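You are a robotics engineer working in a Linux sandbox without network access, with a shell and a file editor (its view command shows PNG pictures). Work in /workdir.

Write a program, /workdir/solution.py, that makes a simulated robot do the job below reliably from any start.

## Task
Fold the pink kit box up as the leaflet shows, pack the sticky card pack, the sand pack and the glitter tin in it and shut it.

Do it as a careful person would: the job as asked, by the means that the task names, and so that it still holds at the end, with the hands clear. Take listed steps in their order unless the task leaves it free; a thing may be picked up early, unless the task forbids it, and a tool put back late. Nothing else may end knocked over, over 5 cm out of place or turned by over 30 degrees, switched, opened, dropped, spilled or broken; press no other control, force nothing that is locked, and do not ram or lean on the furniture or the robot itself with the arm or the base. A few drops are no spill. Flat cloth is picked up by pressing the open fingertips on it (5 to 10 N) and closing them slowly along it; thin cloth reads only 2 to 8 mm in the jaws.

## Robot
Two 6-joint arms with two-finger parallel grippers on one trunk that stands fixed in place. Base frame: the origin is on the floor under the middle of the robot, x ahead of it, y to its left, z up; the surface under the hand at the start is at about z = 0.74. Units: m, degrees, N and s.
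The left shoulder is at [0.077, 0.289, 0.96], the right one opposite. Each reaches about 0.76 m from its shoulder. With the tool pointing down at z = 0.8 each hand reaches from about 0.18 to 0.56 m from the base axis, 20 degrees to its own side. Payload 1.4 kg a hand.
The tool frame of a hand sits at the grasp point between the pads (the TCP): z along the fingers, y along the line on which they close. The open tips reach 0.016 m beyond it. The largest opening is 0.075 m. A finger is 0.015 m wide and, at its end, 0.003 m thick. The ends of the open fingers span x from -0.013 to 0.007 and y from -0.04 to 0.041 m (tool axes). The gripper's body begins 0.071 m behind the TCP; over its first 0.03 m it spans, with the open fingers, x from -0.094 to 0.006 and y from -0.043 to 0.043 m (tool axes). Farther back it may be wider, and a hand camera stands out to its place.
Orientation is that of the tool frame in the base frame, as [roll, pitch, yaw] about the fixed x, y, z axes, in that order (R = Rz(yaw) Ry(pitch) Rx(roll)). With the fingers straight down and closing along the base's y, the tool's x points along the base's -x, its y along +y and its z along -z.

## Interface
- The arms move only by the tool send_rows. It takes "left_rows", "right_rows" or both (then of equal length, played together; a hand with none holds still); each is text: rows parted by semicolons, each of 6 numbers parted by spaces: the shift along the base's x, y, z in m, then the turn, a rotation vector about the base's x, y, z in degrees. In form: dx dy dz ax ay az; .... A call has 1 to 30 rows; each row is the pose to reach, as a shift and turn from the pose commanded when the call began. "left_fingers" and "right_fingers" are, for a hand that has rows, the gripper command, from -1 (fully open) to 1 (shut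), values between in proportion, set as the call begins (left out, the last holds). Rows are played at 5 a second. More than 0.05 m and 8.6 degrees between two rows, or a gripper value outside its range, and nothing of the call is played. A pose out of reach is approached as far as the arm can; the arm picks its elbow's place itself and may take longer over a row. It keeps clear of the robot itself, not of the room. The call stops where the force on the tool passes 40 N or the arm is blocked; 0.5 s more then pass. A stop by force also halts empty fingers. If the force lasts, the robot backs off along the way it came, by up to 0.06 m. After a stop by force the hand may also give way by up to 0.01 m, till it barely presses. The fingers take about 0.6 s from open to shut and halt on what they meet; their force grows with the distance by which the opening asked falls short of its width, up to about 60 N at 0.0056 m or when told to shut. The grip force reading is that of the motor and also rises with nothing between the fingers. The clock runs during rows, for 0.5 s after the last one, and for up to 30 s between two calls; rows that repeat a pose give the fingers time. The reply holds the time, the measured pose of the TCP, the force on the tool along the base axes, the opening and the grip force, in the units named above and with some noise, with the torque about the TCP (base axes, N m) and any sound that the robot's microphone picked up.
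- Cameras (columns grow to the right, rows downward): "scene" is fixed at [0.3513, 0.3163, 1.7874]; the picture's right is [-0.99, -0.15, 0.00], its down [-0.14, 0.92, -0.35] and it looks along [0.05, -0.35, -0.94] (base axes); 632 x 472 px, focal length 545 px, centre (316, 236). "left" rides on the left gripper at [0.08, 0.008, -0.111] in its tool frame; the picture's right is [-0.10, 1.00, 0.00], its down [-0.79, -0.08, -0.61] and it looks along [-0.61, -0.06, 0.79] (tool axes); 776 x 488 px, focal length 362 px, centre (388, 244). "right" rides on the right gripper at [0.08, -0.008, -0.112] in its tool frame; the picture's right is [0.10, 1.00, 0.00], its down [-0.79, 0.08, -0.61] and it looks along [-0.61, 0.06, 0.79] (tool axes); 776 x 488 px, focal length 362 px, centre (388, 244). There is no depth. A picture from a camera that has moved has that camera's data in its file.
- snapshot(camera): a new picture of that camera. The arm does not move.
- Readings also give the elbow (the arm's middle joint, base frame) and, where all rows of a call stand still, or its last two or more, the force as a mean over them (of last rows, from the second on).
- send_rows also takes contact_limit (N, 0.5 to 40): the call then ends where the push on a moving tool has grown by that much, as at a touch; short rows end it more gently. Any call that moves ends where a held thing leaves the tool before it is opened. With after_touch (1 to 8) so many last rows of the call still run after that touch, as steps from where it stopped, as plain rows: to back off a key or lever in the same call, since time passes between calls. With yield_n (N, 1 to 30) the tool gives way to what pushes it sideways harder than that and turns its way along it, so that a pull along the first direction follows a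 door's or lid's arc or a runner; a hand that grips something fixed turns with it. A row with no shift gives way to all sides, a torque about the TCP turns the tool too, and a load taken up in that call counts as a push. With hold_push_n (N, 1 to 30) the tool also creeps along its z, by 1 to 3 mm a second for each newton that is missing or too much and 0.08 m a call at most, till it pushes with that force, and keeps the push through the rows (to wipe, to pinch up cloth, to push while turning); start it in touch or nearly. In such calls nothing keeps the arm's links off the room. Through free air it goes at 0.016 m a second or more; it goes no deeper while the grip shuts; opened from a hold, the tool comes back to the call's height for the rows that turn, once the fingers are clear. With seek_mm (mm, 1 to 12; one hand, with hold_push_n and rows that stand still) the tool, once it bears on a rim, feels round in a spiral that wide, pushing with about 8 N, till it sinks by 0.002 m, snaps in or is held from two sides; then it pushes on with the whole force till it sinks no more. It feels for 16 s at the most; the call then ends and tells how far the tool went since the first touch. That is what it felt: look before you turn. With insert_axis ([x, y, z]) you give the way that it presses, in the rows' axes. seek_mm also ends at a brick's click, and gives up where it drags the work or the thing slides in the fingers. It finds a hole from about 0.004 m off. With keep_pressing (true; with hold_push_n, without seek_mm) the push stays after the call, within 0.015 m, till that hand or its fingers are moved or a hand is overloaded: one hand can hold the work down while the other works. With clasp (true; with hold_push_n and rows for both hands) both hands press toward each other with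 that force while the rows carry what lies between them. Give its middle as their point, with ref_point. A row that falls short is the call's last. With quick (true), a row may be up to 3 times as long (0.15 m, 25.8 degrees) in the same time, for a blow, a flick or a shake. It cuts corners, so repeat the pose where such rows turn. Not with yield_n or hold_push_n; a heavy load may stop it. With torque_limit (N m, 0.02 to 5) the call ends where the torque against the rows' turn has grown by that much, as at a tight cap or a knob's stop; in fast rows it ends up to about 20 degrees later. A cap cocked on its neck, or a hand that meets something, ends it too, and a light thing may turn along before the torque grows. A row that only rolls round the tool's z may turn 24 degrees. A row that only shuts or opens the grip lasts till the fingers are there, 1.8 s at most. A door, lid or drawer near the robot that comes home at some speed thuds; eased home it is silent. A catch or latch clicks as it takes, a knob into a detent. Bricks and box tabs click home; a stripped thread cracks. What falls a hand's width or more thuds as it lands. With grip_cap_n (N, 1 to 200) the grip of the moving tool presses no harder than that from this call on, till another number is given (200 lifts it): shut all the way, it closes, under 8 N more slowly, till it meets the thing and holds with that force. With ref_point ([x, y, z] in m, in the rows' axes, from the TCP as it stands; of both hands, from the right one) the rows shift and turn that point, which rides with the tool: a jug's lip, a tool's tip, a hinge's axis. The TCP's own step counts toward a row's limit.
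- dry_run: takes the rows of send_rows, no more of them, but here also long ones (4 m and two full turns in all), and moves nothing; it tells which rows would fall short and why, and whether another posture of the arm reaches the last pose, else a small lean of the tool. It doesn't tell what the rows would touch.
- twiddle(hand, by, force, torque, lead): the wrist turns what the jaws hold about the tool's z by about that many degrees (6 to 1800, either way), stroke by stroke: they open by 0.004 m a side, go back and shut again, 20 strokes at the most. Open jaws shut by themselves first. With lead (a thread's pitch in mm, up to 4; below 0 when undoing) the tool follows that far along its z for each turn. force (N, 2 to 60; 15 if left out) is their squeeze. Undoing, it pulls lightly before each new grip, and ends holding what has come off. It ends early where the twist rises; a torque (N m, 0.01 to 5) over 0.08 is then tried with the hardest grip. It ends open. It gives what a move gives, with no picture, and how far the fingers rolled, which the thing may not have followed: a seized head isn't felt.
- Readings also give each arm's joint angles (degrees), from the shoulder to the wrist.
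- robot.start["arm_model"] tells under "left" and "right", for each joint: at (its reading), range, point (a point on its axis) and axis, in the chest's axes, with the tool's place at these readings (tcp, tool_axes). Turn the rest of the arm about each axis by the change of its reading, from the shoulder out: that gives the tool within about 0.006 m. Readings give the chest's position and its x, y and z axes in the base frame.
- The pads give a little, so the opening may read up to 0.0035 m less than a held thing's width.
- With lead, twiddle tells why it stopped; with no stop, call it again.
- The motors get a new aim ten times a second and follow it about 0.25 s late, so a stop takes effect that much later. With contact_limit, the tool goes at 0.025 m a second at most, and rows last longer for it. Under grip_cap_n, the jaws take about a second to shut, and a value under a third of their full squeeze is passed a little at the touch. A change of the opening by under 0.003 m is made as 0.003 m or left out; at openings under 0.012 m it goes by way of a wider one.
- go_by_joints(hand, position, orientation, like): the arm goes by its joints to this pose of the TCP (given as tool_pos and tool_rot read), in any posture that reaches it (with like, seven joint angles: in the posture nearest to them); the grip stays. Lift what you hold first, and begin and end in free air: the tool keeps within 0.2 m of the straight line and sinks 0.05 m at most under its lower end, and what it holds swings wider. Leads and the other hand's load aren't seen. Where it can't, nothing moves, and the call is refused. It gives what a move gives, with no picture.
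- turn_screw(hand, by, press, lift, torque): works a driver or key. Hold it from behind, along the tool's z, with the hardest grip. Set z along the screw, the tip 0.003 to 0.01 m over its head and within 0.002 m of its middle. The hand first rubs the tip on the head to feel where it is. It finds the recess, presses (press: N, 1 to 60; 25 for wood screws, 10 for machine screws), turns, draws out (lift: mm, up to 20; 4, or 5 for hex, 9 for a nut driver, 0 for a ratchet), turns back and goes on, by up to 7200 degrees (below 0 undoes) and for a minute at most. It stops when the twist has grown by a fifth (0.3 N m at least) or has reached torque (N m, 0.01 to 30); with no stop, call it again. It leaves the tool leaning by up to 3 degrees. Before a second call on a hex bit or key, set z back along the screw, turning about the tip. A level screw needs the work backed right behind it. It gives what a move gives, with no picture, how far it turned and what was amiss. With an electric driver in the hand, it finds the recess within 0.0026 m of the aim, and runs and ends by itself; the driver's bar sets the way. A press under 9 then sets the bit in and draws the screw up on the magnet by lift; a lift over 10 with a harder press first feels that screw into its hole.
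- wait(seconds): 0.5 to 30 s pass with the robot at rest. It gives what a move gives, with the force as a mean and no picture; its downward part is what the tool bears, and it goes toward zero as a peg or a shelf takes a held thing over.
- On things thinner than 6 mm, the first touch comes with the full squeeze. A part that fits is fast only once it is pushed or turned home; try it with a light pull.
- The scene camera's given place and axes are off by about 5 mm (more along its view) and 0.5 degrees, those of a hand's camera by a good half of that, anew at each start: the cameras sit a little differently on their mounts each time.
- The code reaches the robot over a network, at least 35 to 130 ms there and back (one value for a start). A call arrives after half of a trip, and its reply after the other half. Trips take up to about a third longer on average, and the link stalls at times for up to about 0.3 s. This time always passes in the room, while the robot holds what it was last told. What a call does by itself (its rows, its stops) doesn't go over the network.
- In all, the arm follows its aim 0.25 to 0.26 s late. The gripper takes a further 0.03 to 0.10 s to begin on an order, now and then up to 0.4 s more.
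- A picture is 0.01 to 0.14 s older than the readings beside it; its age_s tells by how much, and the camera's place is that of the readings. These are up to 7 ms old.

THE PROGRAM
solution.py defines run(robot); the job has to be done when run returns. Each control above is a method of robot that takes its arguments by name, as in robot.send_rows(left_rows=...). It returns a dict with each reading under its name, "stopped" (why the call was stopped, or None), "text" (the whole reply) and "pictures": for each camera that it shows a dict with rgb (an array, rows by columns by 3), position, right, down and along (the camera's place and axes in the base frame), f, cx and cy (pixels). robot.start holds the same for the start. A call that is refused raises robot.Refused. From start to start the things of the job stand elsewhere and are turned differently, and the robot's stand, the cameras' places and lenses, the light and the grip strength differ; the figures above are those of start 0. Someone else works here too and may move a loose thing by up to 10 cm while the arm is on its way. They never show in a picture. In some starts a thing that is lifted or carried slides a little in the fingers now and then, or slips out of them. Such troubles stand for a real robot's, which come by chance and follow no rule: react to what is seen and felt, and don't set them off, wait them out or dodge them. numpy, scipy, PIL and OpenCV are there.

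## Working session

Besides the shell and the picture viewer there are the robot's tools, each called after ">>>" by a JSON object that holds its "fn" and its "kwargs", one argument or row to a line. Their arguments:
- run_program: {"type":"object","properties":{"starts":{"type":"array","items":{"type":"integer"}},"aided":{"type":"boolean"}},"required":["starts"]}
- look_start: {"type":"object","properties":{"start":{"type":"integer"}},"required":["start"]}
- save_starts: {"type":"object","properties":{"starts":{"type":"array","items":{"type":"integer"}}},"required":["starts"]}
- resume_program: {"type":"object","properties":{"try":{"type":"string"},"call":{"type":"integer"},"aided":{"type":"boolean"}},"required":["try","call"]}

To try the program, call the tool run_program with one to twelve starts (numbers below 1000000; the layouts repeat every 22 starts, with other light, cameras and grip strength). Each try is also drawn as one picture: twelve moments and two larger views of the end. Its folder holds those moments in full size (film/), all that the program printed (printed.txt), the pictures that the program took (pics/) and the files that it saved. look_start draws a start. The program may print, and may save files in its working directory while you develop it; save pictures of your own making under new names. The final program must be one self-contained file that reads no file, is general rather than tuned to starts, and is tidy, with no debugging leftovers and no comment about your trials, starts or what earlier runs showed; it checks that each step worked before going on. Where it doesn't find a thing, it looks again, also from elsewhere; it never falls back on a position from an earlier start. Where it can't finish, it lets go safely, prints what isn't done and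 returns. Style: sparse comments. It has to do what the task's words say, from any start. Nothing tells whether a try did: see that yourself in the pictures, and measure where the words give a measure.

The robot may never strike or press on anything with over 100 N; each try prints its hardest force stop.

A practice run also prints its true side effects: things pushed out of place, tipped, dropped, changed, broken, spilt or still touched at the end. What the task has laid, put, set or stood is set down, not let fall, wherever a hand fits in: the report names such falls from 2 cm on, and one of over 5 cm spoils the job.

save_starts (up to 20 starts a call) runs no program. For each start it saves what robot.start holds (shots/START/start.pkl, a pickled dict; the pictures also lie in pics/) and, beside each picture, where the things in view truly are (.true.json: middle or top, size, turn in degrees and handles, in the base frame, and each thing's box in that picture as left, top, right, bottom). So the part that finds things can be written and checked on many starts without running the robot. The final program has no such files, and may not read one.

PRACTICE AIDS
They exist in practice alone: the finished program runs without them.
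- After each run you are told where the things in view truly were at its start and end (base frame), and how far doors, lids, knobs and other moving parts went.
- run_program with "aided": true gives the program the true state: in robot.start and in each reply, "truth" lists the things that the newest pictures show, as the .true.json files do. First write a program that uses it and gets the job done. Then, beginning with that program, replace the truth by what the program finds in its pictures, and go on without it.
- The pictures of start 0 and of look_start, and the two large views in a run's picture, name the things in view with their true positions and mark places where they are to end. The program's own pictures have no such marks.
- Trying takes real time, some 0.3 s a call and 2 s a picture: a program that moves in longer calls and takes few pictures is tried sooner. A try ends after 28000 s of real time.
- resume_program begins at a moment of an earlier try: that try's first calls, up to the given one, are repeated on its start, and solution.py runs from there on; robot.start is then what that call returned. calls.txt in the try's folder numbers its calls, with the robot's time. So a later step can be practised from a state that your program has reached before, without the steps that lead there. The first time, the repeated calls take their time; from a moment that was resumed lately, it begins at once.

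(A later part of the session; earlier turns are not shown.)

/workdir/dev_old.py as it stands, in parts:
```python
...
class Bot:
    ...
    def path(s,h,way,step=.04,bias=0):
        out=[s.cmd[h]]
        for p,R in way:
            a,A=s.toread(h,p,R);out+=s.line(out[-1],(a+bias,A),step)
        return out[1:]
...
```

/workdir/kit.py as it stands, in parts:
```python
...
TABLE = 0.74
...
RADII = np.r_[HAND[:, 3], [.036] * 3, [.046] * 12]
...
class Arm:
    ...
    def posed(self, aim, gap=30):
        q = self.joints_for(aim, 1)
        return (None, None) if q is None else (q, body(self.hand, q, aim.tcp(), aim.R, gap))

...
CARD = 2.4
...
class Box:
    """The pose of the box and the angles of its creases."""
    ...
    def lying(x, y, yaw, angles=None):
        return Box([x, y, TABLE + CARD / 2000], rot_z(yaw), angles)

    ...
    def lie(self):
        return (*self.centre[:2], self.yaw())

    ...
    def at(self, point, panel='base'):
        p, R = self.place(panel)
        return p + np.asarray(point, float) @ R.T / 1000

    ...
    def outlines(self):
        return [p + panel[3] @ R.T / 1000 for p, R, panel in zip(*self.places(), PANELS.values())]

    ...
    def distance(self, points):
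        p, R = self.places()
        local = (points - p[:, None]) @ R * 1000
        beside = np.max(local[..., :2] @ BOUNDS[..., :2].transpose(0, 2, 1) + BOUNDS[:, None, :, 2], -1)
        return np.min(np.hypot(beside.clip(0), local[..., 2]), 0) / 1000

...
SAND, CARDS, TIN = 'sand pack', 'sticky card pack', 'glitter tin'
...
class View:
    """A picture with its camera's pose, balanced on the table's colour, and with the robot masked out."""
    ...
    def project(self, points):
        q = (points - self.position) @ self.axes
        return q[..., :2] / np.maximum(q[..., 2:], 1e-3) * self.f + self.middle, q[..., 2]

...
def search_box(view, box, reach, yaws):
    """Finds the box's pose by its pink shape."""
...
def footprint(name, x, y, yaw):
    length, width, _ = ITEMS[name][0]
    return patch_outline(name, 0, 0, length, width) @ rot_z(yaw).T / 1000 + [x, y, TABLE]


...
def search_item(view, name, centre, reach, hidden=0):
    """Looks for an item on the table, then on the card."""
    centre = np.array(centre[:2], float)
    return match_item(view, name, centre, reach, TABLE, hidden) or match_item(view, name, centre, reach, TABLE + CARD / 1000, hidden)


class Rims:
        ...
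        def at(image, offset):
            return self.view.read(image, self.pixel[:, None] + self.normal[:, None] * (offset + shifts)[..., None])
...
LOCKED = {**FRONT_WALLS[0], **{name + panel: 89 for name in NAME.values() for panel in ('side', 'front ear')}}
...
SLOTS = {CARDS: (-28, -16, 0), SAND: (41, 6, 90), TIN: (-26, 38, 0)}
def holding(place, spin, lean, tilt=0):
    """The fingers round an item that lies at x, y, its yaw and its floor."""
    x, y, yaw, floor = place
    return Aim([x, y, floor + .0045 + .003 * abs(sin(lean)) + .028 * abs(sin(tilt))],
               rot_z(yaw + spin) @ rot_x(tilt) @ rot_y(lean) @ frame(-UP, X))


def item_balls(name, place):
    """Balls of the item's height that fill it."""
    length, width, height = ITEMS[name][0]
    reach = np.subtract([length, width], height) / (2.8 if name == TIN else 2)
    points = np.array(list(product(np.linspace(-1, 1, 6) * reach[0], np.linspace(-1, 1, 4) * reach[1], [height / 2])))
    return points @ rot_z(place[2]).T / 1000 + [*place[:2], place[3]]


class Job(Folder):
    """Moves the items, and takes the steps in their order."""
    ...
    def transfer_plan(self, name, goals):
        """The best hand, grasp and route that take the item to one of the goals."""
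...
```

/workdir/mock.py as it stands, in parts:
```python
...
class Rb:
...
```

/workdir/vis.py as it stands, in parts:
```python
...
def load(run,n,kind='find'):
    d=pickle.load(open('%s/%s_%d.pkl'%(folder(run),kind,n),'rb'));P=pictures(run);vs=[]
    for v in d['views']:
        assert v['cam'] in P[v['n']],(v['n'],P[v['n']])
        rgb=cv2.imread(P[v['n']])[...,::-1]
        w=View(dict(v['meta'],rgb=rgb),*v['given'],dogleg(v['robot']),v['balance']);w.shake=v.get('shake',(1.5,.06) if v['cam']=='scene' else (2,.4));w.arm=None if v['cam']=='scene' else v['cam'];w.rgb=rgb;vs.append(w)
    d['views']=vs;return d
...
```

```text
truly, at the start (base frame, m): pink kit box middle [0.31, -0.125, 0.741], turned -78.0 degrees; sticky card pack middle [0.353, -0.371, 0.748], turned -47.0 degrees; pink kit box inside top [0.312, -0.124, 0.743], turned -78.0 degrees; sand pack middle [0.407, 0.087, 0.749], turned 9.0 degrees; glitter tin middle [0.265, 0.144, 0.749], turned 59.0 degrees; pink kit box left side middle [0.29, -0.028, 0.741], turned to 0.0 degrees (shut 90.0, open 0.0); pink kit box right side middle [0.33, -0.222, 0.741], turned to -0.0 degrees (shut 90.0, open 0.0); pink kit box right back ear middle [0.419, -0.203, 0.741], turned to 0.0 degrees (shut 90.0, open 0.0); pink kit box left front ear middle [0.198, -0.047, 0.741], turned to -0.0 degrees (shut 90.0, open 0.0); pink kit box left back ear middle [0.38, -0.01, 0.741], turned to 0.0 degrees (shut 90.0, open 0.0); pink kit box right front ear middle [0.238, -0.241, 0.741], turned to -0.0 degrees (shut 90.0, open 0.0); pink kit box right lid wing middle [0.505, -0.176, 0.741], turned to 0.0 degrees (shut 90.0, open 0.0); pink kit box back wall middle [0.4, -0.106, 0.741], turned to -0.0 degrees (shut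 90.0, open 0.0); pink kit box front wall middle [0.22, -0.143, 0.741], turned to -0.0 degrees (shut 90.0, open 0.0); pink kit box wall top middle [0.195, -0.148, 0.741], turned to -0.0 degrees (shut 90.0, open 0.0); pink kit box left lid wing middle [0.47, -0.001, 0.741], turned to 0.0 degrees (shut 90.0, open 0.0)
truly, at the end (base frame, m): pink kit box inside top [0.411, -0.007, 0.743], turned 179.0 degrees; pink kit box wall top middle [0.411, 0.061, 0.787], turned to 78.3 degrees (shut 90.0, open 0.0); pink kit box back wall middle [0.41, -0.075, 0.764], turned to 87.4 degrees (shut 90.0, open 0.0); pink kit box front wall middle [0.411, 0.064, 0.764], turned to 89.5 degrees (shut 90.0, open 0.0); pink kit box inner wall middle [0.411, 0.057, 0.766], turned to 100.6 degrees (shut 90.0, open 0.0); pink kit box lid middle [0.411, -0.012, 0.785], turned to 94.1 degrees (shut 90.0, open 0.0); pink kit box right lid wing middle [0.338, -0.009, 0.768], turned to 87.6 degrees (shut 90.0, open 0.0); pink kit box right side middle [0.334, -0.004, 0.764], turned to 89.4 degrees (shut 90.0, open 0.0); pink kit box left side middle [0.487, -0.006, 0.764], turned to 89.4 degrees (shut 90.0, open 0.0)
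truly, parts that move: pink kit box left side turns from 90 (shut) to 0 (open) degrees: 0 at the start, 0 to 149.8 on the way, 89.4 at the end; pink kit box right side turns from 90 (shut) to 0 (open) degrees: -0 at the start, -0 to 149.4 on the way, 89.4 at the end; pink kit box right back ear turns from 90 (shut) to 0 (open) degrees: 0 at the start, -31.3 to 162.7 on the way, 89.7 at the end; pink kit box left front ear turns from 90 (shut) to 0 (open) degrees: -0 at the start, -32.8 to 155.8 on the way, 89.6 at the end; pink kit box left back ear turns from 90 (shut) to 0 (open) degrees: 0 at the start, -33.4 to 159.7 on the way, 89.3 at the end; pink kit box right front ear turns from 90 (shut) to 0 (open) degrees: -0 at the start, -30.7 to 160.2 on the way, 90.8 at the end; pink kit box right lid wing turns from 90 (shut) to 0 (open) degrees: 0 at the start, 0 to 153.7 on the way, 87.6 at the end; pink kit box back wall turns from 90 (shut) to 0 (open) degrees: -0 at the start, -1 to 90.6 on the way, 87.4 at the end
The box is folded, packed and shut.

start 110: the program ran to its end; ended at 1149 s after 749 calls; force stops 0; side effects: none; picture: runs/101_start110/film.png
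truly, at the start (base frame, m): pink kit box middle [0.51, -0.084, 0.741], turned -17.0 degrees; sticky card pack middle [0.283, -0.243, 0.748], turned 75.0 degrees; pink kit box inside top [0.51, -0.083, 0.743], turned -17.0 degrees; sand pack middle [0.356, 0.245, 0.749], turned -153.0 degrees; glitter tin middle [0.323, 0.147, 0.749], turned -90.0 degrees; pink kit box left front ear middle [0.387, -0.145, 0.741], turned to -0.0 degrees (shut 90.0, open 0.0); pink kit box left side middle [0.415, -0.055, 0.741], turned to -0.0 degrees (shut 90.0, open 0.0); pink kit box left lid wing middle [0.479, 0.115, 0.741], turned to 0.0 degrees (shut 90.0, open 0.0); pink kit box left back ear middle [0.443, 0.032, 0.741], turned to 0.0 degrees (shut 90.0, open 0.0); pink kit box front wall middle [0.482, -0.172, 0.741], turned to -0.0 degrees (shut 90.0, open 0.0); pink kit box wall top middle [0.475, -0.197, 0.741], turned to -0.0 degrees (shut 90.0, open 0.0); pink kit box inner wall middle [0.467, -0.221, 0.741], turned to 0.0 degrees (shut 90.0, open 0.0); pink kit box lid middle [0.563, 0.086, 0.741], turned to 0.0 degrees (shut 90.0, open 0.0); pink kit box lid flap middle [0.587, 0.164, 0.741], turned to 0.0 degrees (shut 90.0, open 0.0); pink kit box back wall middle [0.537, 0.003, 0.741], turned to -0.0 degrees (shut 90.0, open 0.0); pink kit box right front ear middle [0.576, -0.204, 0.741], turned to -0.0 degrees (shut 90.0, open 0.0)
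truly, at the end (base frame, m): pink kit box inside top [0.404, -0.011, 0.743], turned -179.0 degrees; pink kit box back wall middle [0.404, -0.078, 0.764], turned to 90.4 degrees (shut 90.0, open 0.0); pink kit box wall top middle [0.403, 0.057, 0.787], turned to 79.8 degrees (shut 90.0, open 0.0); pink kit box front wall middle [0.403, 0.06, 0.764], turned to 89.4 degrees (shut 90.0, open 0.0); pink kit box inner wall middle [0.403, 0.053, 0.765], turned to 99.1 degrees (shut 90.0, open 0.0); pink kit box right lid wing middle [0.331, -0.012, 0.768], turned to 87.5 degrees (shut 90.0, open 0.0); pink kit box lid middle [0.404, -0.014, 0.785], turned to 90.8 degrees (shut 90.0, open 0.0); pink kit box right side middle [0.327, -0.01, 0.764], turned to 89.2 degrees (shut 90.0, open 0.0); pink kit box left side middle [0.48, -0.008, 0.764], turned to 89.2 degrees (shut 90.0, open 0.0)
truly, parts that move: pink kit box left front ear turns from 90 (shut) to 0 (open) degrees: -0 at the start, -32 to 158.7 on the way, 89.6 at the end; pink kit box left side turns from 90 (shut) to 0 (open) degrees: -0 at the start, -0 to 149.6 on the way, 89.2 at the end; pink kit box left lid wing turns from 90 (shut) to 0 (open) degrees: 0 at the start, 0 to 154.4 on the way, 87.8 at the end; pink kit box left back ear turns from 90 (shut) to 0 (open) degrees: 0 at the start, -32.6 to 158.1 on the way, 89.9 at the end; pink kit box front wall turns from 90 (shut) to 0 (open) degrees: -0 at the start, -0 to 90.6 on the way, 89.4 at the end; pink kit box wall top turns from 90 (shut) to 0 (open) degrees: -0 at the start, -0 to 96.1 on the way, 79.8 at the end; pink kit box inner wall turns from 90 (shut) to 0 (open) degrees: 0 at the start, 0 to 109.4 on the way, 99.1 at the end; pink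 kit box lid turns from 90 (shut) to 0 (open) degrees: 0 at the start, -0.1 to 90.8 on the way, 90.8 at the end
Trouble: the glitter tin has been moved
The box is folded, packed and shut.

start 111: the program ran to its end; ended at 1016 s after 743 calls; force stops 0; side effects: none; picture: runs/101_start111/film.png
truly, at the start (base frame, m): pink kit box middle [0.416, -0.038, 0.741], turned -92.0 degrees; sticky card pack middle [0.37, -0.352, 0.748], turned 7.0 degrees; pink kit box inside top [0.417, -0.038, 0.743], turned -92.0 degrees; sand pack middle [0.609, 0.262, 0.749], turned 132.0 degrees; glitter tin middle [0.383, 0.231, 0.749], turned -76.0 degrees; pink kit box left front ear middle [0.324, 0.064, 0.741], turned to -0.0 degrees (shut 90.0, open 0.0); pink kit box left side middle [0.418, 0.061, 0.741], turned to -0.0 degrees (shut 90.0, open 0.0); pink kit box inner wall middle [0.273, -0.034, 0.741], turned to 0.0 degrees (shut 90.0, open 0.0); pink kit box wall top middle [0.298, -0.035, 0.741], turned to -0.0 degrees (shut 90.0, open 0.0); pink kit box right front ear middle [0.319, -0.134, 0.741], turned to -0.0 degrees (shut 90.0, open 0.0); pink kit box front wall middle [0.324, -0.035, 0.741], turned to -0.0 degrees (shut 90.0, open 0.0); pink kit box left back ear middle [0.51, 0.059, 0.741], turned to 0.0 degrees (shut 90.0, open 0.0); pink kit box right side middle [0.413, -0.137, 0.741], turned to -0.0 degrees (shut 90.0, open 0.0); pink kit box back wall middle [0.507, -0.04, 0.741], turned to -0.0 degrees (shut 90.0, open 0.0); pink kit box left lid wing middle [0.599, 0.046, 0.741], turned to 0.0 degrees (shut 90.0, open 0.0); pink kit box right back ear middle [0.504, -0.139, 0.741], turned to 0.0 degrees (shut 90.0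, open 0.0)
truly, at the end (base frame, m): pink kit box inside top [0.411, -0.006, 0.743], turned 179.0 degrees; pink kit box wall top middle [0.412, 0.062, 0.787], turned to 78.9 degrees (shut 90.0, open 0.0); pink kit box back wall middle [0.41, -0.074, 0.764], turned to 87.2 degrees (shut 90.0, open 0.0); pink kit box front wall middle [0.412, 0.065, 0.764], turned to 89.5 degrees (shut 90.0, open 0.0); pink kit box inner wall middle [0.412, 0.058, 0.766], turned to 100.0 degrees (shut 90.0, open 0.0); pink kit box lid middle [0.411, -0.011, 0.785], turned to 93.7 degrees (shut 90.0, open 0.0); pink kit box right lid wing middle [0.338, -0.007, 0.769], turned to 87.7 degrees (shut 90.0, open 0.0); pink kit box right side middle [0.335, -0.003, 0.764], turned to 90.2 degrees (shut 90.0, open 0.0); pink kit box left side middle [0.488, -0.005, 0.764], turned to 89.3 degrees (shut 90.0, open 0.0)
truly, parts that move: pink kit box left front ear turns from 90 (shut) to 0 (open) degrees: -0 at the start, -33.4 to 158.9 on the way, 89.6 at the end; pink kit box left side turns from 90 (shut) to 0 (open) degrees: -0 at the start, -0 to 150 on the way, 89.3 at the end; pink kit box inner wall turns from 90 (shut) to 0 (open) degrees: 0 at the start, 0 to 110.5 on the way, 100 at the end; pink kit box wall top turns from 90 (shut) to 0 (open) degrees: -0 at the start, -0 to 94 on the way, 78.9 at the end; pink kit box right front ear turns from 90 (shut) to 0 (open) degrees: -0 at the start, -32.1 to 157.9 on the way, 89.6 at the end; pink kit box front wall turns from 90 (shut) to 0 (open) degrees: -0 at the start, -0.8 to 90.7 on the way, 89.5 at the end; pink kit box left back ear turns from 90 (shut) to 0 (open) degrees: 0 at the start, -33.9 to 165.3 on the way, 89.3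 at the end; pink kit box right side turns from 90 (shut) to 0 (open) degrees: -0 at the start, -0 to 149.7 on the way, 90.2 at the end
Trouble: the sand pack has been moved
The box is folded, packed and shut.
```

View /workdir/runs/101_start107/film.png

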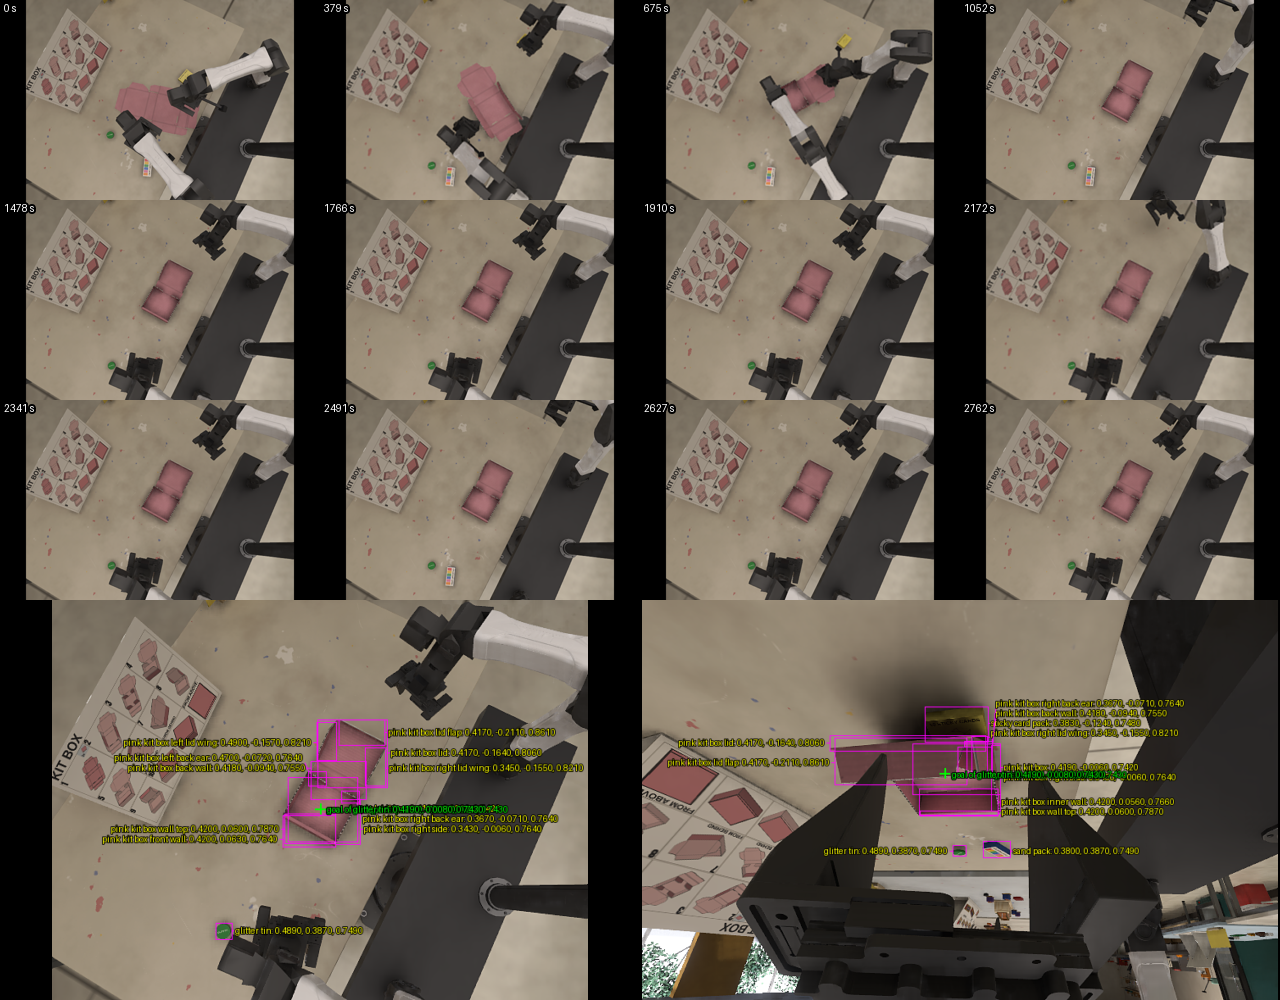

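```bash
cd /workdir && ls runs/101_start107 && ls runs/101_start107/pics | grep png | wc -l && ls runs/101_start107/pics | grep png | sort -n | sed -n 90,175p | tr '\n' ' '; sed -n 560,680p runs/101_start107/calls.txt | awk '{printf "%s:%s:%s ", $1,$2,substr($NF,1,5)}'
```

```text
calls.txt
film
film.png
pics
printed.txt
solution.py
503
403_right.png 405_right.png 413_left.png 414_right.png 422_left.png 423_right.png 459_scene.png 460_left.png 461_right.png 463_left.png 476_right.png 477_left.png 492_scene.png 493_left.png 494_right.png 496_left.png 508_right.png 509_left.png 527_scene.png 528_left.png 529_right.png 531_left.png 544_right.png 545_left.png 563_scene.png 564_left.png 565_right.png 567_left.png 582_scene.png 583_left.png 584_right.png 586_left.png 593_right.png 594_left.png 610_scene.png 611_left.png 612_right.png 616_right.png 620_right.png 638_scene.png 639_left.png 640_right.png 642_left.png 651_scene.png 652_left.png 653_right.png 655_left.png 670_scene.png 671_left.png 672_right.png 676_left.png 679_scene.png 682_scene.png 687_left.png 691_left.png 695_left.png 699_left.png 703_left.png 707_left.png 712_right.png 716_right.png 721_right.png 726_left.png 730_left.png 734_left.png 739_right.png 743_right.png 747_right.png 751_right.png 756_left.png 761_left.png 764_left.png 769_right.png 773_right.png 777_right.png 779_scene.png 780_left.png 781_right.png 785_left.png 788_scene.png 791_scene.png 796_left.png 800_left.png 804_left.png 808_left.png 812_left.png 560:796.5:send_ 561:798.5:send_ 562:802.1:send_ 563:805.8:send_ 564:805.8:snaps 565:805.9:snaps 566:806.0:snaps 567:810.0:send_ 568:810.8:send_ 569:811.6:send_ 570:811.6:snaps 571:816.5:send_ 572:817.3:send_ 573:818.0:send_ 574:818.1:snaps 575:819.6:send_ 576:820.5:send_ 577:821.3:send_ 578:822.5:send_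 579:824.8:send_ 580:826.0:send_ 581:832.6:send_ 582:834.9:send_ 583:835.7:send_ 584:836.4:send_ 585:837.5:send_ 586:838.3:send_ 587:839.1:send_ 588:840.2:send_ 589:841.4:send_ 590:842.4:send_ 591:846.6:send_ 592:846.7:snaps 593:846.8:snaps 594:846.9:snaps 595:852.0:send_ 596:852.0:snaps 597:853.2:send_ 598:854.0:send_ 599:854.8:send_ 600:856.2:send_ 601:857.2:send_ 602:862.8:send_ 603:863.8:send_ 604:867.2:send_ 605:867.2:snaps 606:867.3:snaps 607:867.4:snaps 608:871.9:send_ 609:872.0:snaps 610:872.9:send_ 611:874.0:send_ 612:874.8:send_ 613:875.6:send_ 614:877.0:send_ 615:877.7:send_ 616:880.0:send_ 617:880.9:send_ 618:881.6:send_ 619:882.4:send_ 620:883.2:send_ 621:884.6:send_ 622:885.5:send_ 623:889.9:send_ 624:890.0:snaps 625:890.1:snaps 626:890.2:snaps 627:893.9:send_ 628:894.7:send_ 629:895.4:send_ 630:895.5:snaps 631:899.1:send_ 632:900.0:send_ 633:900.0:snaps 634:904.5:send_ 635:907.5:send_ 636:907.6:snaps 637:911.7:send_ 638:916.7:send_ 639:917.5:send_ 640:918.2:send_ 641:918.3:snaps 642:920.3:send_ 643:921.1:send_ 644:921.8:send_ 645:921.9:snaps 646:924.2:send_ 647:925.0:send_ 648:925.7:send_ 649:925.8:snaps 650:928.1:send_ 651:929.0:send_ 652:929.8:send_ 653:929.8:snaps 654:932.6:send_ 655:933.4:send_ 656:934.1:send_ 657:934.2:snaps 658:936.6:send_ 659:937.4:send_ 660:938.1:send_ 661:938.2:snaps 662:941.9:send_ 663:945.1:send_ 664:945.8:send_ 665:946.6:send_ 666:946.7:snaps 667:949.4:send_ 668:950.2:send_ 669:951.0:send_ 670:951.0:snaps 671:954.6:send_ 672:955.4:send_ 673:956.2:send_ 674:956.3:snaps 675:959.7:send_ 676:963.1:send_ 677:963.9:send_ 678:964.6:send_ 679:964.7:snaps 680:966.4:send_ 
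```

```bash
cd /workdir && python3 - <<'E'
import cv2,numpy as np
R='runs/101_start107/pics/'
ims=[cv2.imread(R+n+'.png') for n in('610_scene','616_right','620_right','638_scene','640_right','651_scene')]
ims=[cv2.resize(np.clip(i*1.3,0,255).astype('u1'),(520,360)) for i in ims]
cv2.imwrite('tmp/a.png',np.vstack([np.hstack(ims[:3]),np.hstack(ims[3:])]))
E
```

```text
(no output)
```

View /workdir/tmp/a.png

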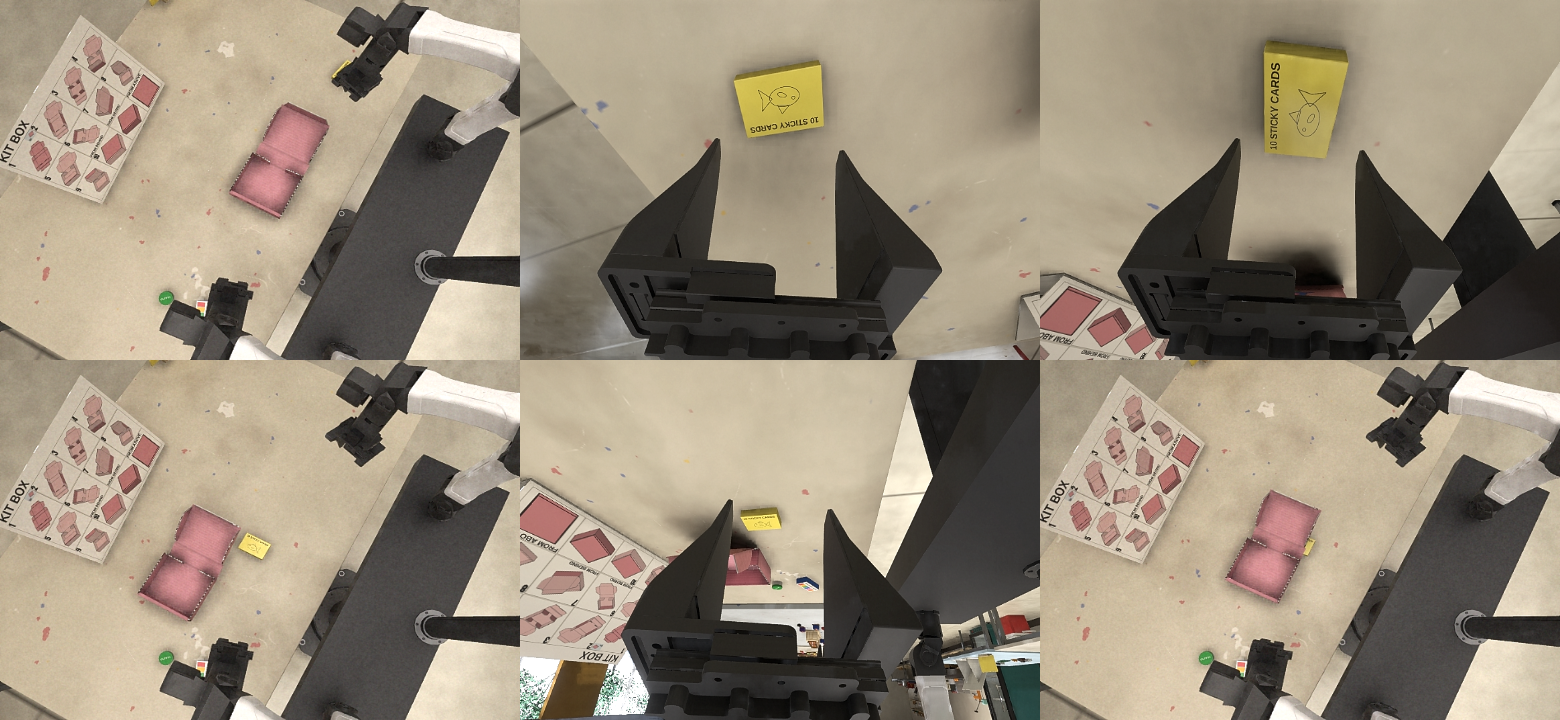

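```bash
cd /workdir && cat > tmp/sc.py <<'E'
import sys,json;sys.path.insert(0,'/workdir')
from kit import *
def raw(R,n):
    m=json.load(open(R+n+'.json'));rgb=cv2.imread(R+n+'.png')[...,::-1]
    return m,rgb
if __name__=='__main__':
    R='runs/101_start107/pics/'
    A={**LOCKED,'left back ear':90,'right back ear':90,'back wall':24,'left lid wing':87,'right lid wing':87,'lid flap':69}
    for n in('610_scene','638_scene','651_scene','670_scene'):
        m,rgb=raw(R,n)
        if n=='610_scene': print(m)
        v=View(dict(m,rgb=rgb),np.array(m['position']),np.transpose([m[k] for k in('right','down','along')]),np.zeros((2*len(RADII),3)))
        b=search_box(v,Box.lying(.45,0,180,A),.25,range(140,221,5));print(n,np.round(b.lie(),3),search_item(v,CARDS,(.44,0),(.26,.56),.7))
E
python3 tmp/sc.py; sed -n 570,596p runs/101_start107/calls.txt
```

```text
{'position': [0.3245, 0.1675, 1.8059], 'right': [-0.8789, -0.4771, 0.0], 'down': [-0.4669, 0.8601, -0.2056], 'along': [0.0981, -0.1807, -0.9786], 'f': 475.9, 'cx': 316.0, 'cy': 236.0, 'age_s': 0.023}
610_scene [ 4.05e-01 -1.80e-02  1.80e+02] None
638_scene [  0.558   0.216 180.   ] (np.float64(0.4344), np.float64(-0.0034000000000000002), np.float64(1.0))
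651_scene [ 4.71e-01  1.17e-01 -1.75e+02] None
670_scene [ 4.11e-01 -3.00e-03  1.80e+02] None
570 811.6 s snapshot
571 816.5 s send_rows
572 817.3 s send_rows
573 818.0 s send_rows
574 818.1 s snapshot
575 819.6 s send_rows
576 820.5 s send_rows
577 821.3 s send_rows
578 822.5 s send_rows
579 824.8 s send_rows
580 826.0 s send_rows
581 832.6 s send_rows
582 834.9 s send_rows
583 835.7 s send_rows
584 836.4 s send_rows
585 837.5 s send_rows
586 838.3 s send_rows
587 839.1 s send_rows
588 840.2 s send_rows
589 841.4 s send_rows
590 842.4 s send_rows
591 846.6 s send_rows
592 846.7 s snapshot
593 846.8 s snapshot
594 846.9 s snapshot
595 852.0 s send_rows
596 852.0 s snapshot
```

```bash
cd /workdir && cat > tmp/sd.py <<'E'
import sys,json;sys.path.insert(0,'/workdir');sys.path.insert(0,'/workdir/tmp')
from sc import *
R='runs/101_start107/pics/'
A={**LOCKED,'left back ear':90,'right back ear':90,'back wall':24,'left lid wing':87,'right lid wing':87,'lid flap':69}
ims=[]
for n in('612_right','616_right','620_right'):
    m,rgb=raw(R,n);print(n,m['position'])
    v=View(dict(m,rgb=rgb),np.array(m['position']),np.transpose([m[k] for k in('right','down','along')]),np.zeros((2*len(RADII),3)))
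    im=np.clip(rgb[...,::-1]*1.5,0,255).astype('u1').copy()
    for o in Box.lying(.405,-.018,180,A).outlines()+[footprint(CARDS,.375,-.455,-102)]:
        p,d=v.project(o)
        if (d>0).all(): cv2.polylines(im,[p.astype('i4')],True,(0,255,0),1)
    ims.append(im)
cv2.imwrite('tmp/a.png',cv2.resize(np.hstack(ims),None,fx=.75,fy=.75))
E
python3 tmp/sd.py
```

```text
612_right [0.3083, -0.4179, 1.0177]
616_right [0.2995, -0.4286, 0.9688]
620_right [0.3673, -0.5586, 0.8961]
```

View /workdir/tmp/a.png

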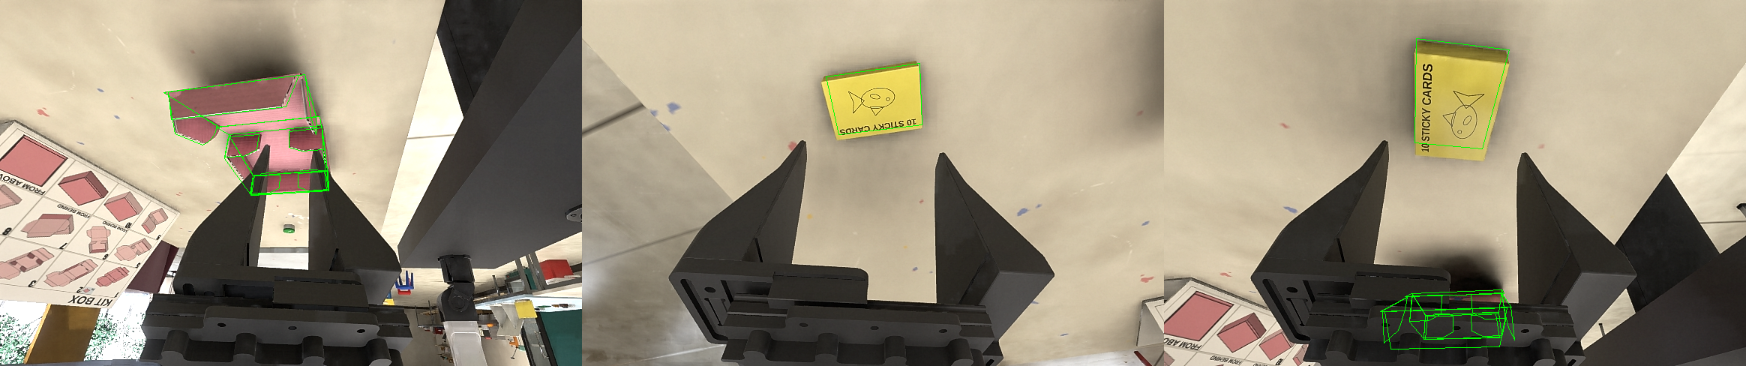

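```bash
cd /workdir && cp solution.py old/solution_101.py && cat > tmp/rt.py <<'E'
import sys;sys.path.insert(0,'/workdir')
from mock import *
A={**LOCKED,'left back ear':90,'right back ear':90,'back wall':24,'left lid wing':87,'right lid wing':87,'lid flap':69}
j=Job(Rb(107));j.box=Box.lying(.41,-.018,180,A);j.items={CARDS:(.377,-.455,-102,TABLE),SAND:(.38,.387,114,TABLE),TIN:(.489,.387,0,TABLE)}
x,y,yaw=SLOTS[CARDS]
arm,grasp,tilt,goal,route=j.transfer_plan(CARDS,[(0,(*j.box.at((x,y,0))[:2],j.box.yaw()+yaw,TABLE+CARD/1000))])
print(arm.hand,grasp,tilt,goal)
for r in route:
    aim=holding(r,*grasp);q,p=arm.posed(aim,52);d=j.box.distance(p)-RADII
    print(r*[1000,1000,1,1000],q.round(),'%.0f ball %d'%(d.min()*1000,d.argmin()),'item %.0f'%(j.box.distance(item_balls(CARDS,r)).min()*1000-9))
E
python3 tmp/rt.py; cat > solution.py <<'E'
def run(robot):
    for k in ('right_tool_pos','right_tool_rot','right_finger_gap','right_joint angles','stopped'): print(k,robot.start.get(k))
    for c in('scene','left','right'): r=robot.snapshot(camera=c)
    for t in r['truth']:
        if t['name'] in('pink kit box','sticky card pack'): print(t['name'],t['centre'],t['yaw'],t['tilt'])
E
```

```text
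right (0, 12) 0 [   0.44   -0.   -180.      0.74]
[ 377. -455. -102.  770.] [ -25.   30.  110.   43.   79. -103.] 119 ball 0 item 100
[ 379.54 -436.13 -105.25  770.  ] [-22.  29. 112.  40.  78. -97.] 105 ball 0 item 91
[ 382.08 -417.25 -108.5   770.  ] [-19.  28. 113.  39.  78. -90.] 94 ball 0 item 85
[ 384.62 -398.38 -111.75  770.  ] [-16.  28. 115.  37.  78. -84.] 81 ball 6 item 80
[ 387.17 -379.5  -115.    770.  ] [-12.  27. 116.  35.  78. -77.] 65 ball 67 item 76
[ 389.71 -360.63 -118.25  770.  ] [ -9.  27. 116.  33.  79. -71.] 49 ball 67 item 72
[ 392.25 -341.75 -121.5   770.  ] [ -6.  26. 117.  32.  79. -64.] 35 ball 56 item 61
[ 394.79 -322.88 -124.75  802.  ] [ -3.  22. 114.  37.  80. -58.] 32 ball 48 item 34
[ 397.33 -304.   -128.    880.  ] [  0.  16. 104.  53.  81. -51.] 53 ball 0 item 39
[ 399.88 -285.12 -131.25  880.  ] [  3.  16. 103.  52.  81. -45.] 41 ball 0 item 32
[ 402.42 -266.25 -134.5   880.  ] [  6.  17. 102.  52.  82. -39.] 36 ball 4 item 32
[ 404.96 -247.38 -137.75  880.  ] [  9.  18. 101.  51.  83. -32.] 38 ball 4 item 32
[ 407.5 -228.5 -141.   880. ] [ 12.  19.  99.  51.  84. -26.] 36 ball 5 item 32
[ 410.04 -209.63 -144.25  880.  ] [ 15.  20.  98.  51.  85. -20.] 37 ball 5 item 32
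[ 412.58 -190.75 -147.5   880.  ] [ 17.  22.  95.  51.  87. -15.] 44 ball 5 item 37
[ 415.12 -171.88 -150.75  840.  ] [20. 26. 99. 43. 88. -9.] 42 ball 21 item 32
[ 417.67 -153.   -154.    840.  ] [22. 28. 96. 44. 89. -4.] 52 ball 1 item 37
[ 420.21 -134.13 -157.25  802.  ] [25. 33. 97. 38. 90.  2.] 28 ball 5 item 22
[ 422.75 -115.25 -160.5   802.  ] [27. 35. 94. 39. 91.  7.] 35 ball 5 item 19
[ 425.29  -96.38 -163.75  802.  ] [29. 38. 90. 41. 92. 12.] 37 ball 0 item 16
[ 427.83  -77.5  -167.    802.  ] [31. 40. 85. 43. 93. 18.] 32 ball 1 item 17
[ 430.38  -58.63 -170.25  802.  ] [33. 43. 81. 45. 94. 23.] 26 ball 1 item 19
[ 432.92  -39.75 -173.5   802.  ] [34. 46. 75. 48. 95. 28.] 30 ball 1 item 24
[ 435.46  -20.88 -176.75  770.  ] [36. 51. 72. 46. 96. 32.] 31 ball 4 item 12
[ 438.   -2. -180.  770.] [38. 55. 66. 49. 97. 37.] 15 ball 20 item 10
```

>>> {"fn": "resume_program", "kwargs": {
  "try": "101_start107",
  "call": 581,
  "aided": true
}}

```text
start 107: the program ran to its end; ended at 833 s after 3 calls; force stops 0; side effects: kit cards is still touched; picture: runs/102_start107/film.png
truly, at the start (base frame, m): pink kit box middle [0.377, -0.002, 0.741], turned -74.0 degrees; sticky card pack middle [0.371, -0.21, 0.748], turned -102.0 degrees; pink kit box inside top [0.378, -0.001, 0.743], turned -74.0 degrees; sand pack middle [0.325, 0.308, 0.749], turned 114.0 degrees; glitter tin middle [0.574, 0.261, 0.749], turned -136.0 degrees; pink kit box wall top middle [0.264, -0.034, 0.741], turned to -0.0 degrees (shut 90.0, open 0.0); pink kit box front wall middle [0.288, -0.027, 0.741], turned to -0.0 degrees (shut 90.0, open 0.0); pink kit box inner wall middle [0.239, -0.041, 0.741], turned to 0.0 degrees (shut 90.0, open 0.0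); pink kit box right front ear middle [0.313, -0.123, 0.741], turned to -0.0 degrees (shut 90.0, open 0.0); pink kit box left side middle [0.349, 0.094, 0.741], turned to -0.0 degrees (shut 90.0, open 0.0); pink kit box left front ear middle [0.259, 0.068, 0.741], turned to -0.0 degrees (shut 90.0, open 0.0); pink kit box left back ear middle [0.437, 0.118, 0.741], turned to 0.0 degrees (shut 90.0, open 0.0); pink kit box right side middle [0.404, -0.097, 0.741], turned to -0.0 degrees (shut 90.0, open 0.0); pink kit box left lid wing middle [0.526, 0.133, 0.741], turned to 0.0 degrees (shut 90.0, open 0.0); pink kit box back wall middle [0.465, 0.023, 0.741], turned to -0.0 degrees (shut 90.0, open 0.0); pink kit box right back ear middle [0.491, -0.072, 0.741], turned to 0.0 degrees (shut 90.0, open 0.0)
truly, at the end (base frame, m): pink kit box middle [0.517, 0.125, 0.741], turned 165.0 degrees; sticky card pack middle [0.362, -0.065, 0.811], turned -149.0 degrees; pink kit box inside top [0.516, 0.124, 0.743], turned 165.0 degrees; sand pack middle [0.38, 0.387, 0.749], turned 114.0 degrees; glitter tin middle [0.489, 0.387, 0.749], turned -136.0 degrees; pink kit box right lid wing middle [0.406, -0.005, 0.815], turned to 87.5 degrees (shut 90.0, open 0.0); pink kit box lid flap middle [0.461, -0.079, 0.851], turned to 68.9 degrees (shut 90.0, open 0.0); pink kit box lid middle [0.474, -0.031, 0.799], turned to 1.4 degrees (shut 90.0, open 0.0); pink kit box right back ear middle [0.45, 0.076, 0.764], turned to 90.9 degrees (shut 90.0, open 0.0); pink kit box back wall middle [0.493, 0.04, 0.753], turned to 31.2 degrees (shut 90.0, open 0.0); pink kit box left lid wing middle [0.546, -0.043, 0.815], turned to 87.4 degrees (shut 90.0, open 0.0); pink kit box left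 back ear middle [0.549, 0.049, 0.764], turned to 91.5 degrees (shut 90.0, open 0.0); pink kit box right side middle [0.443, 0.146, 0.764], turned to 89.6 degrees (shut 90.0, open 0.0); pink kit box wall top middle [0.534, 0.189, 0.787], turned to 79.3 degrees (shut 90.0, open 0.0); pink kit box left side middle [0.591, 0.105, 0.764], turned to 88.8 degrees (shut 90.0, open 0.0); pink kit box front wall middle [0.535, 0.192, 0.764], turned to 89.5 degrees (shut 90.0, open 0.0)
truly, parts that move: pink kit box wall top turns from 90 (shut) to 0 (open) degrees: -0 at the start, -0 to 94 on the way, 79.3 at the end; pink kit box front wall turns from 90 (shut) to 0 (open) degrees: -0 at the start, -0 to 90.7 on the way, 89.5 at the end; pink kit box inner wall turns from 90 (shut) to 0 (open) degrees: 0 at the start, 0 to 110.2 on the way, 99.6 at the end; pink kit box right front ear turns from 90 (shut) to 0 (open) degrees: -0 at the start, -29 to 158.4 on the way, 89.6 at the end; pink kit box left side turns from 90 (shut) to 0 (open) degrees: -0 at the start, -0 to 149.7 on the way, 88.8 at the end; pink kit box left front ear turns from 90 (shut) to 0 (open) degrees: -0 at the start, -32.2 to 156.1 on the way, 89.6 at the end; pink kit box left back ear turns from 90 (shut) to 0 (open) degrees: 0 at the start, -32.8 to 162.8 on the way, 91.5 at the end; pink kit box right side turns from 90 (shut) to 0 (open) degrees: -0 at the start, -0 to 148.9 on the way, 89.6 at the end
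right_tool_pos [0.3632, -0.0672, 0.8197]
right_tool_rot [180.0, 10.7, -147.7]
right_finger_gap 0.0513
right_joint angles [37.4, 31.8, 0.0, 100.5, 37.1, 91.0, 5.0]
stopped None
pink kit box [0.517, 0.125, 0.741] 165.0 0
sticky card pack [0.362, -0.065, 0.811] -149.0 0
```

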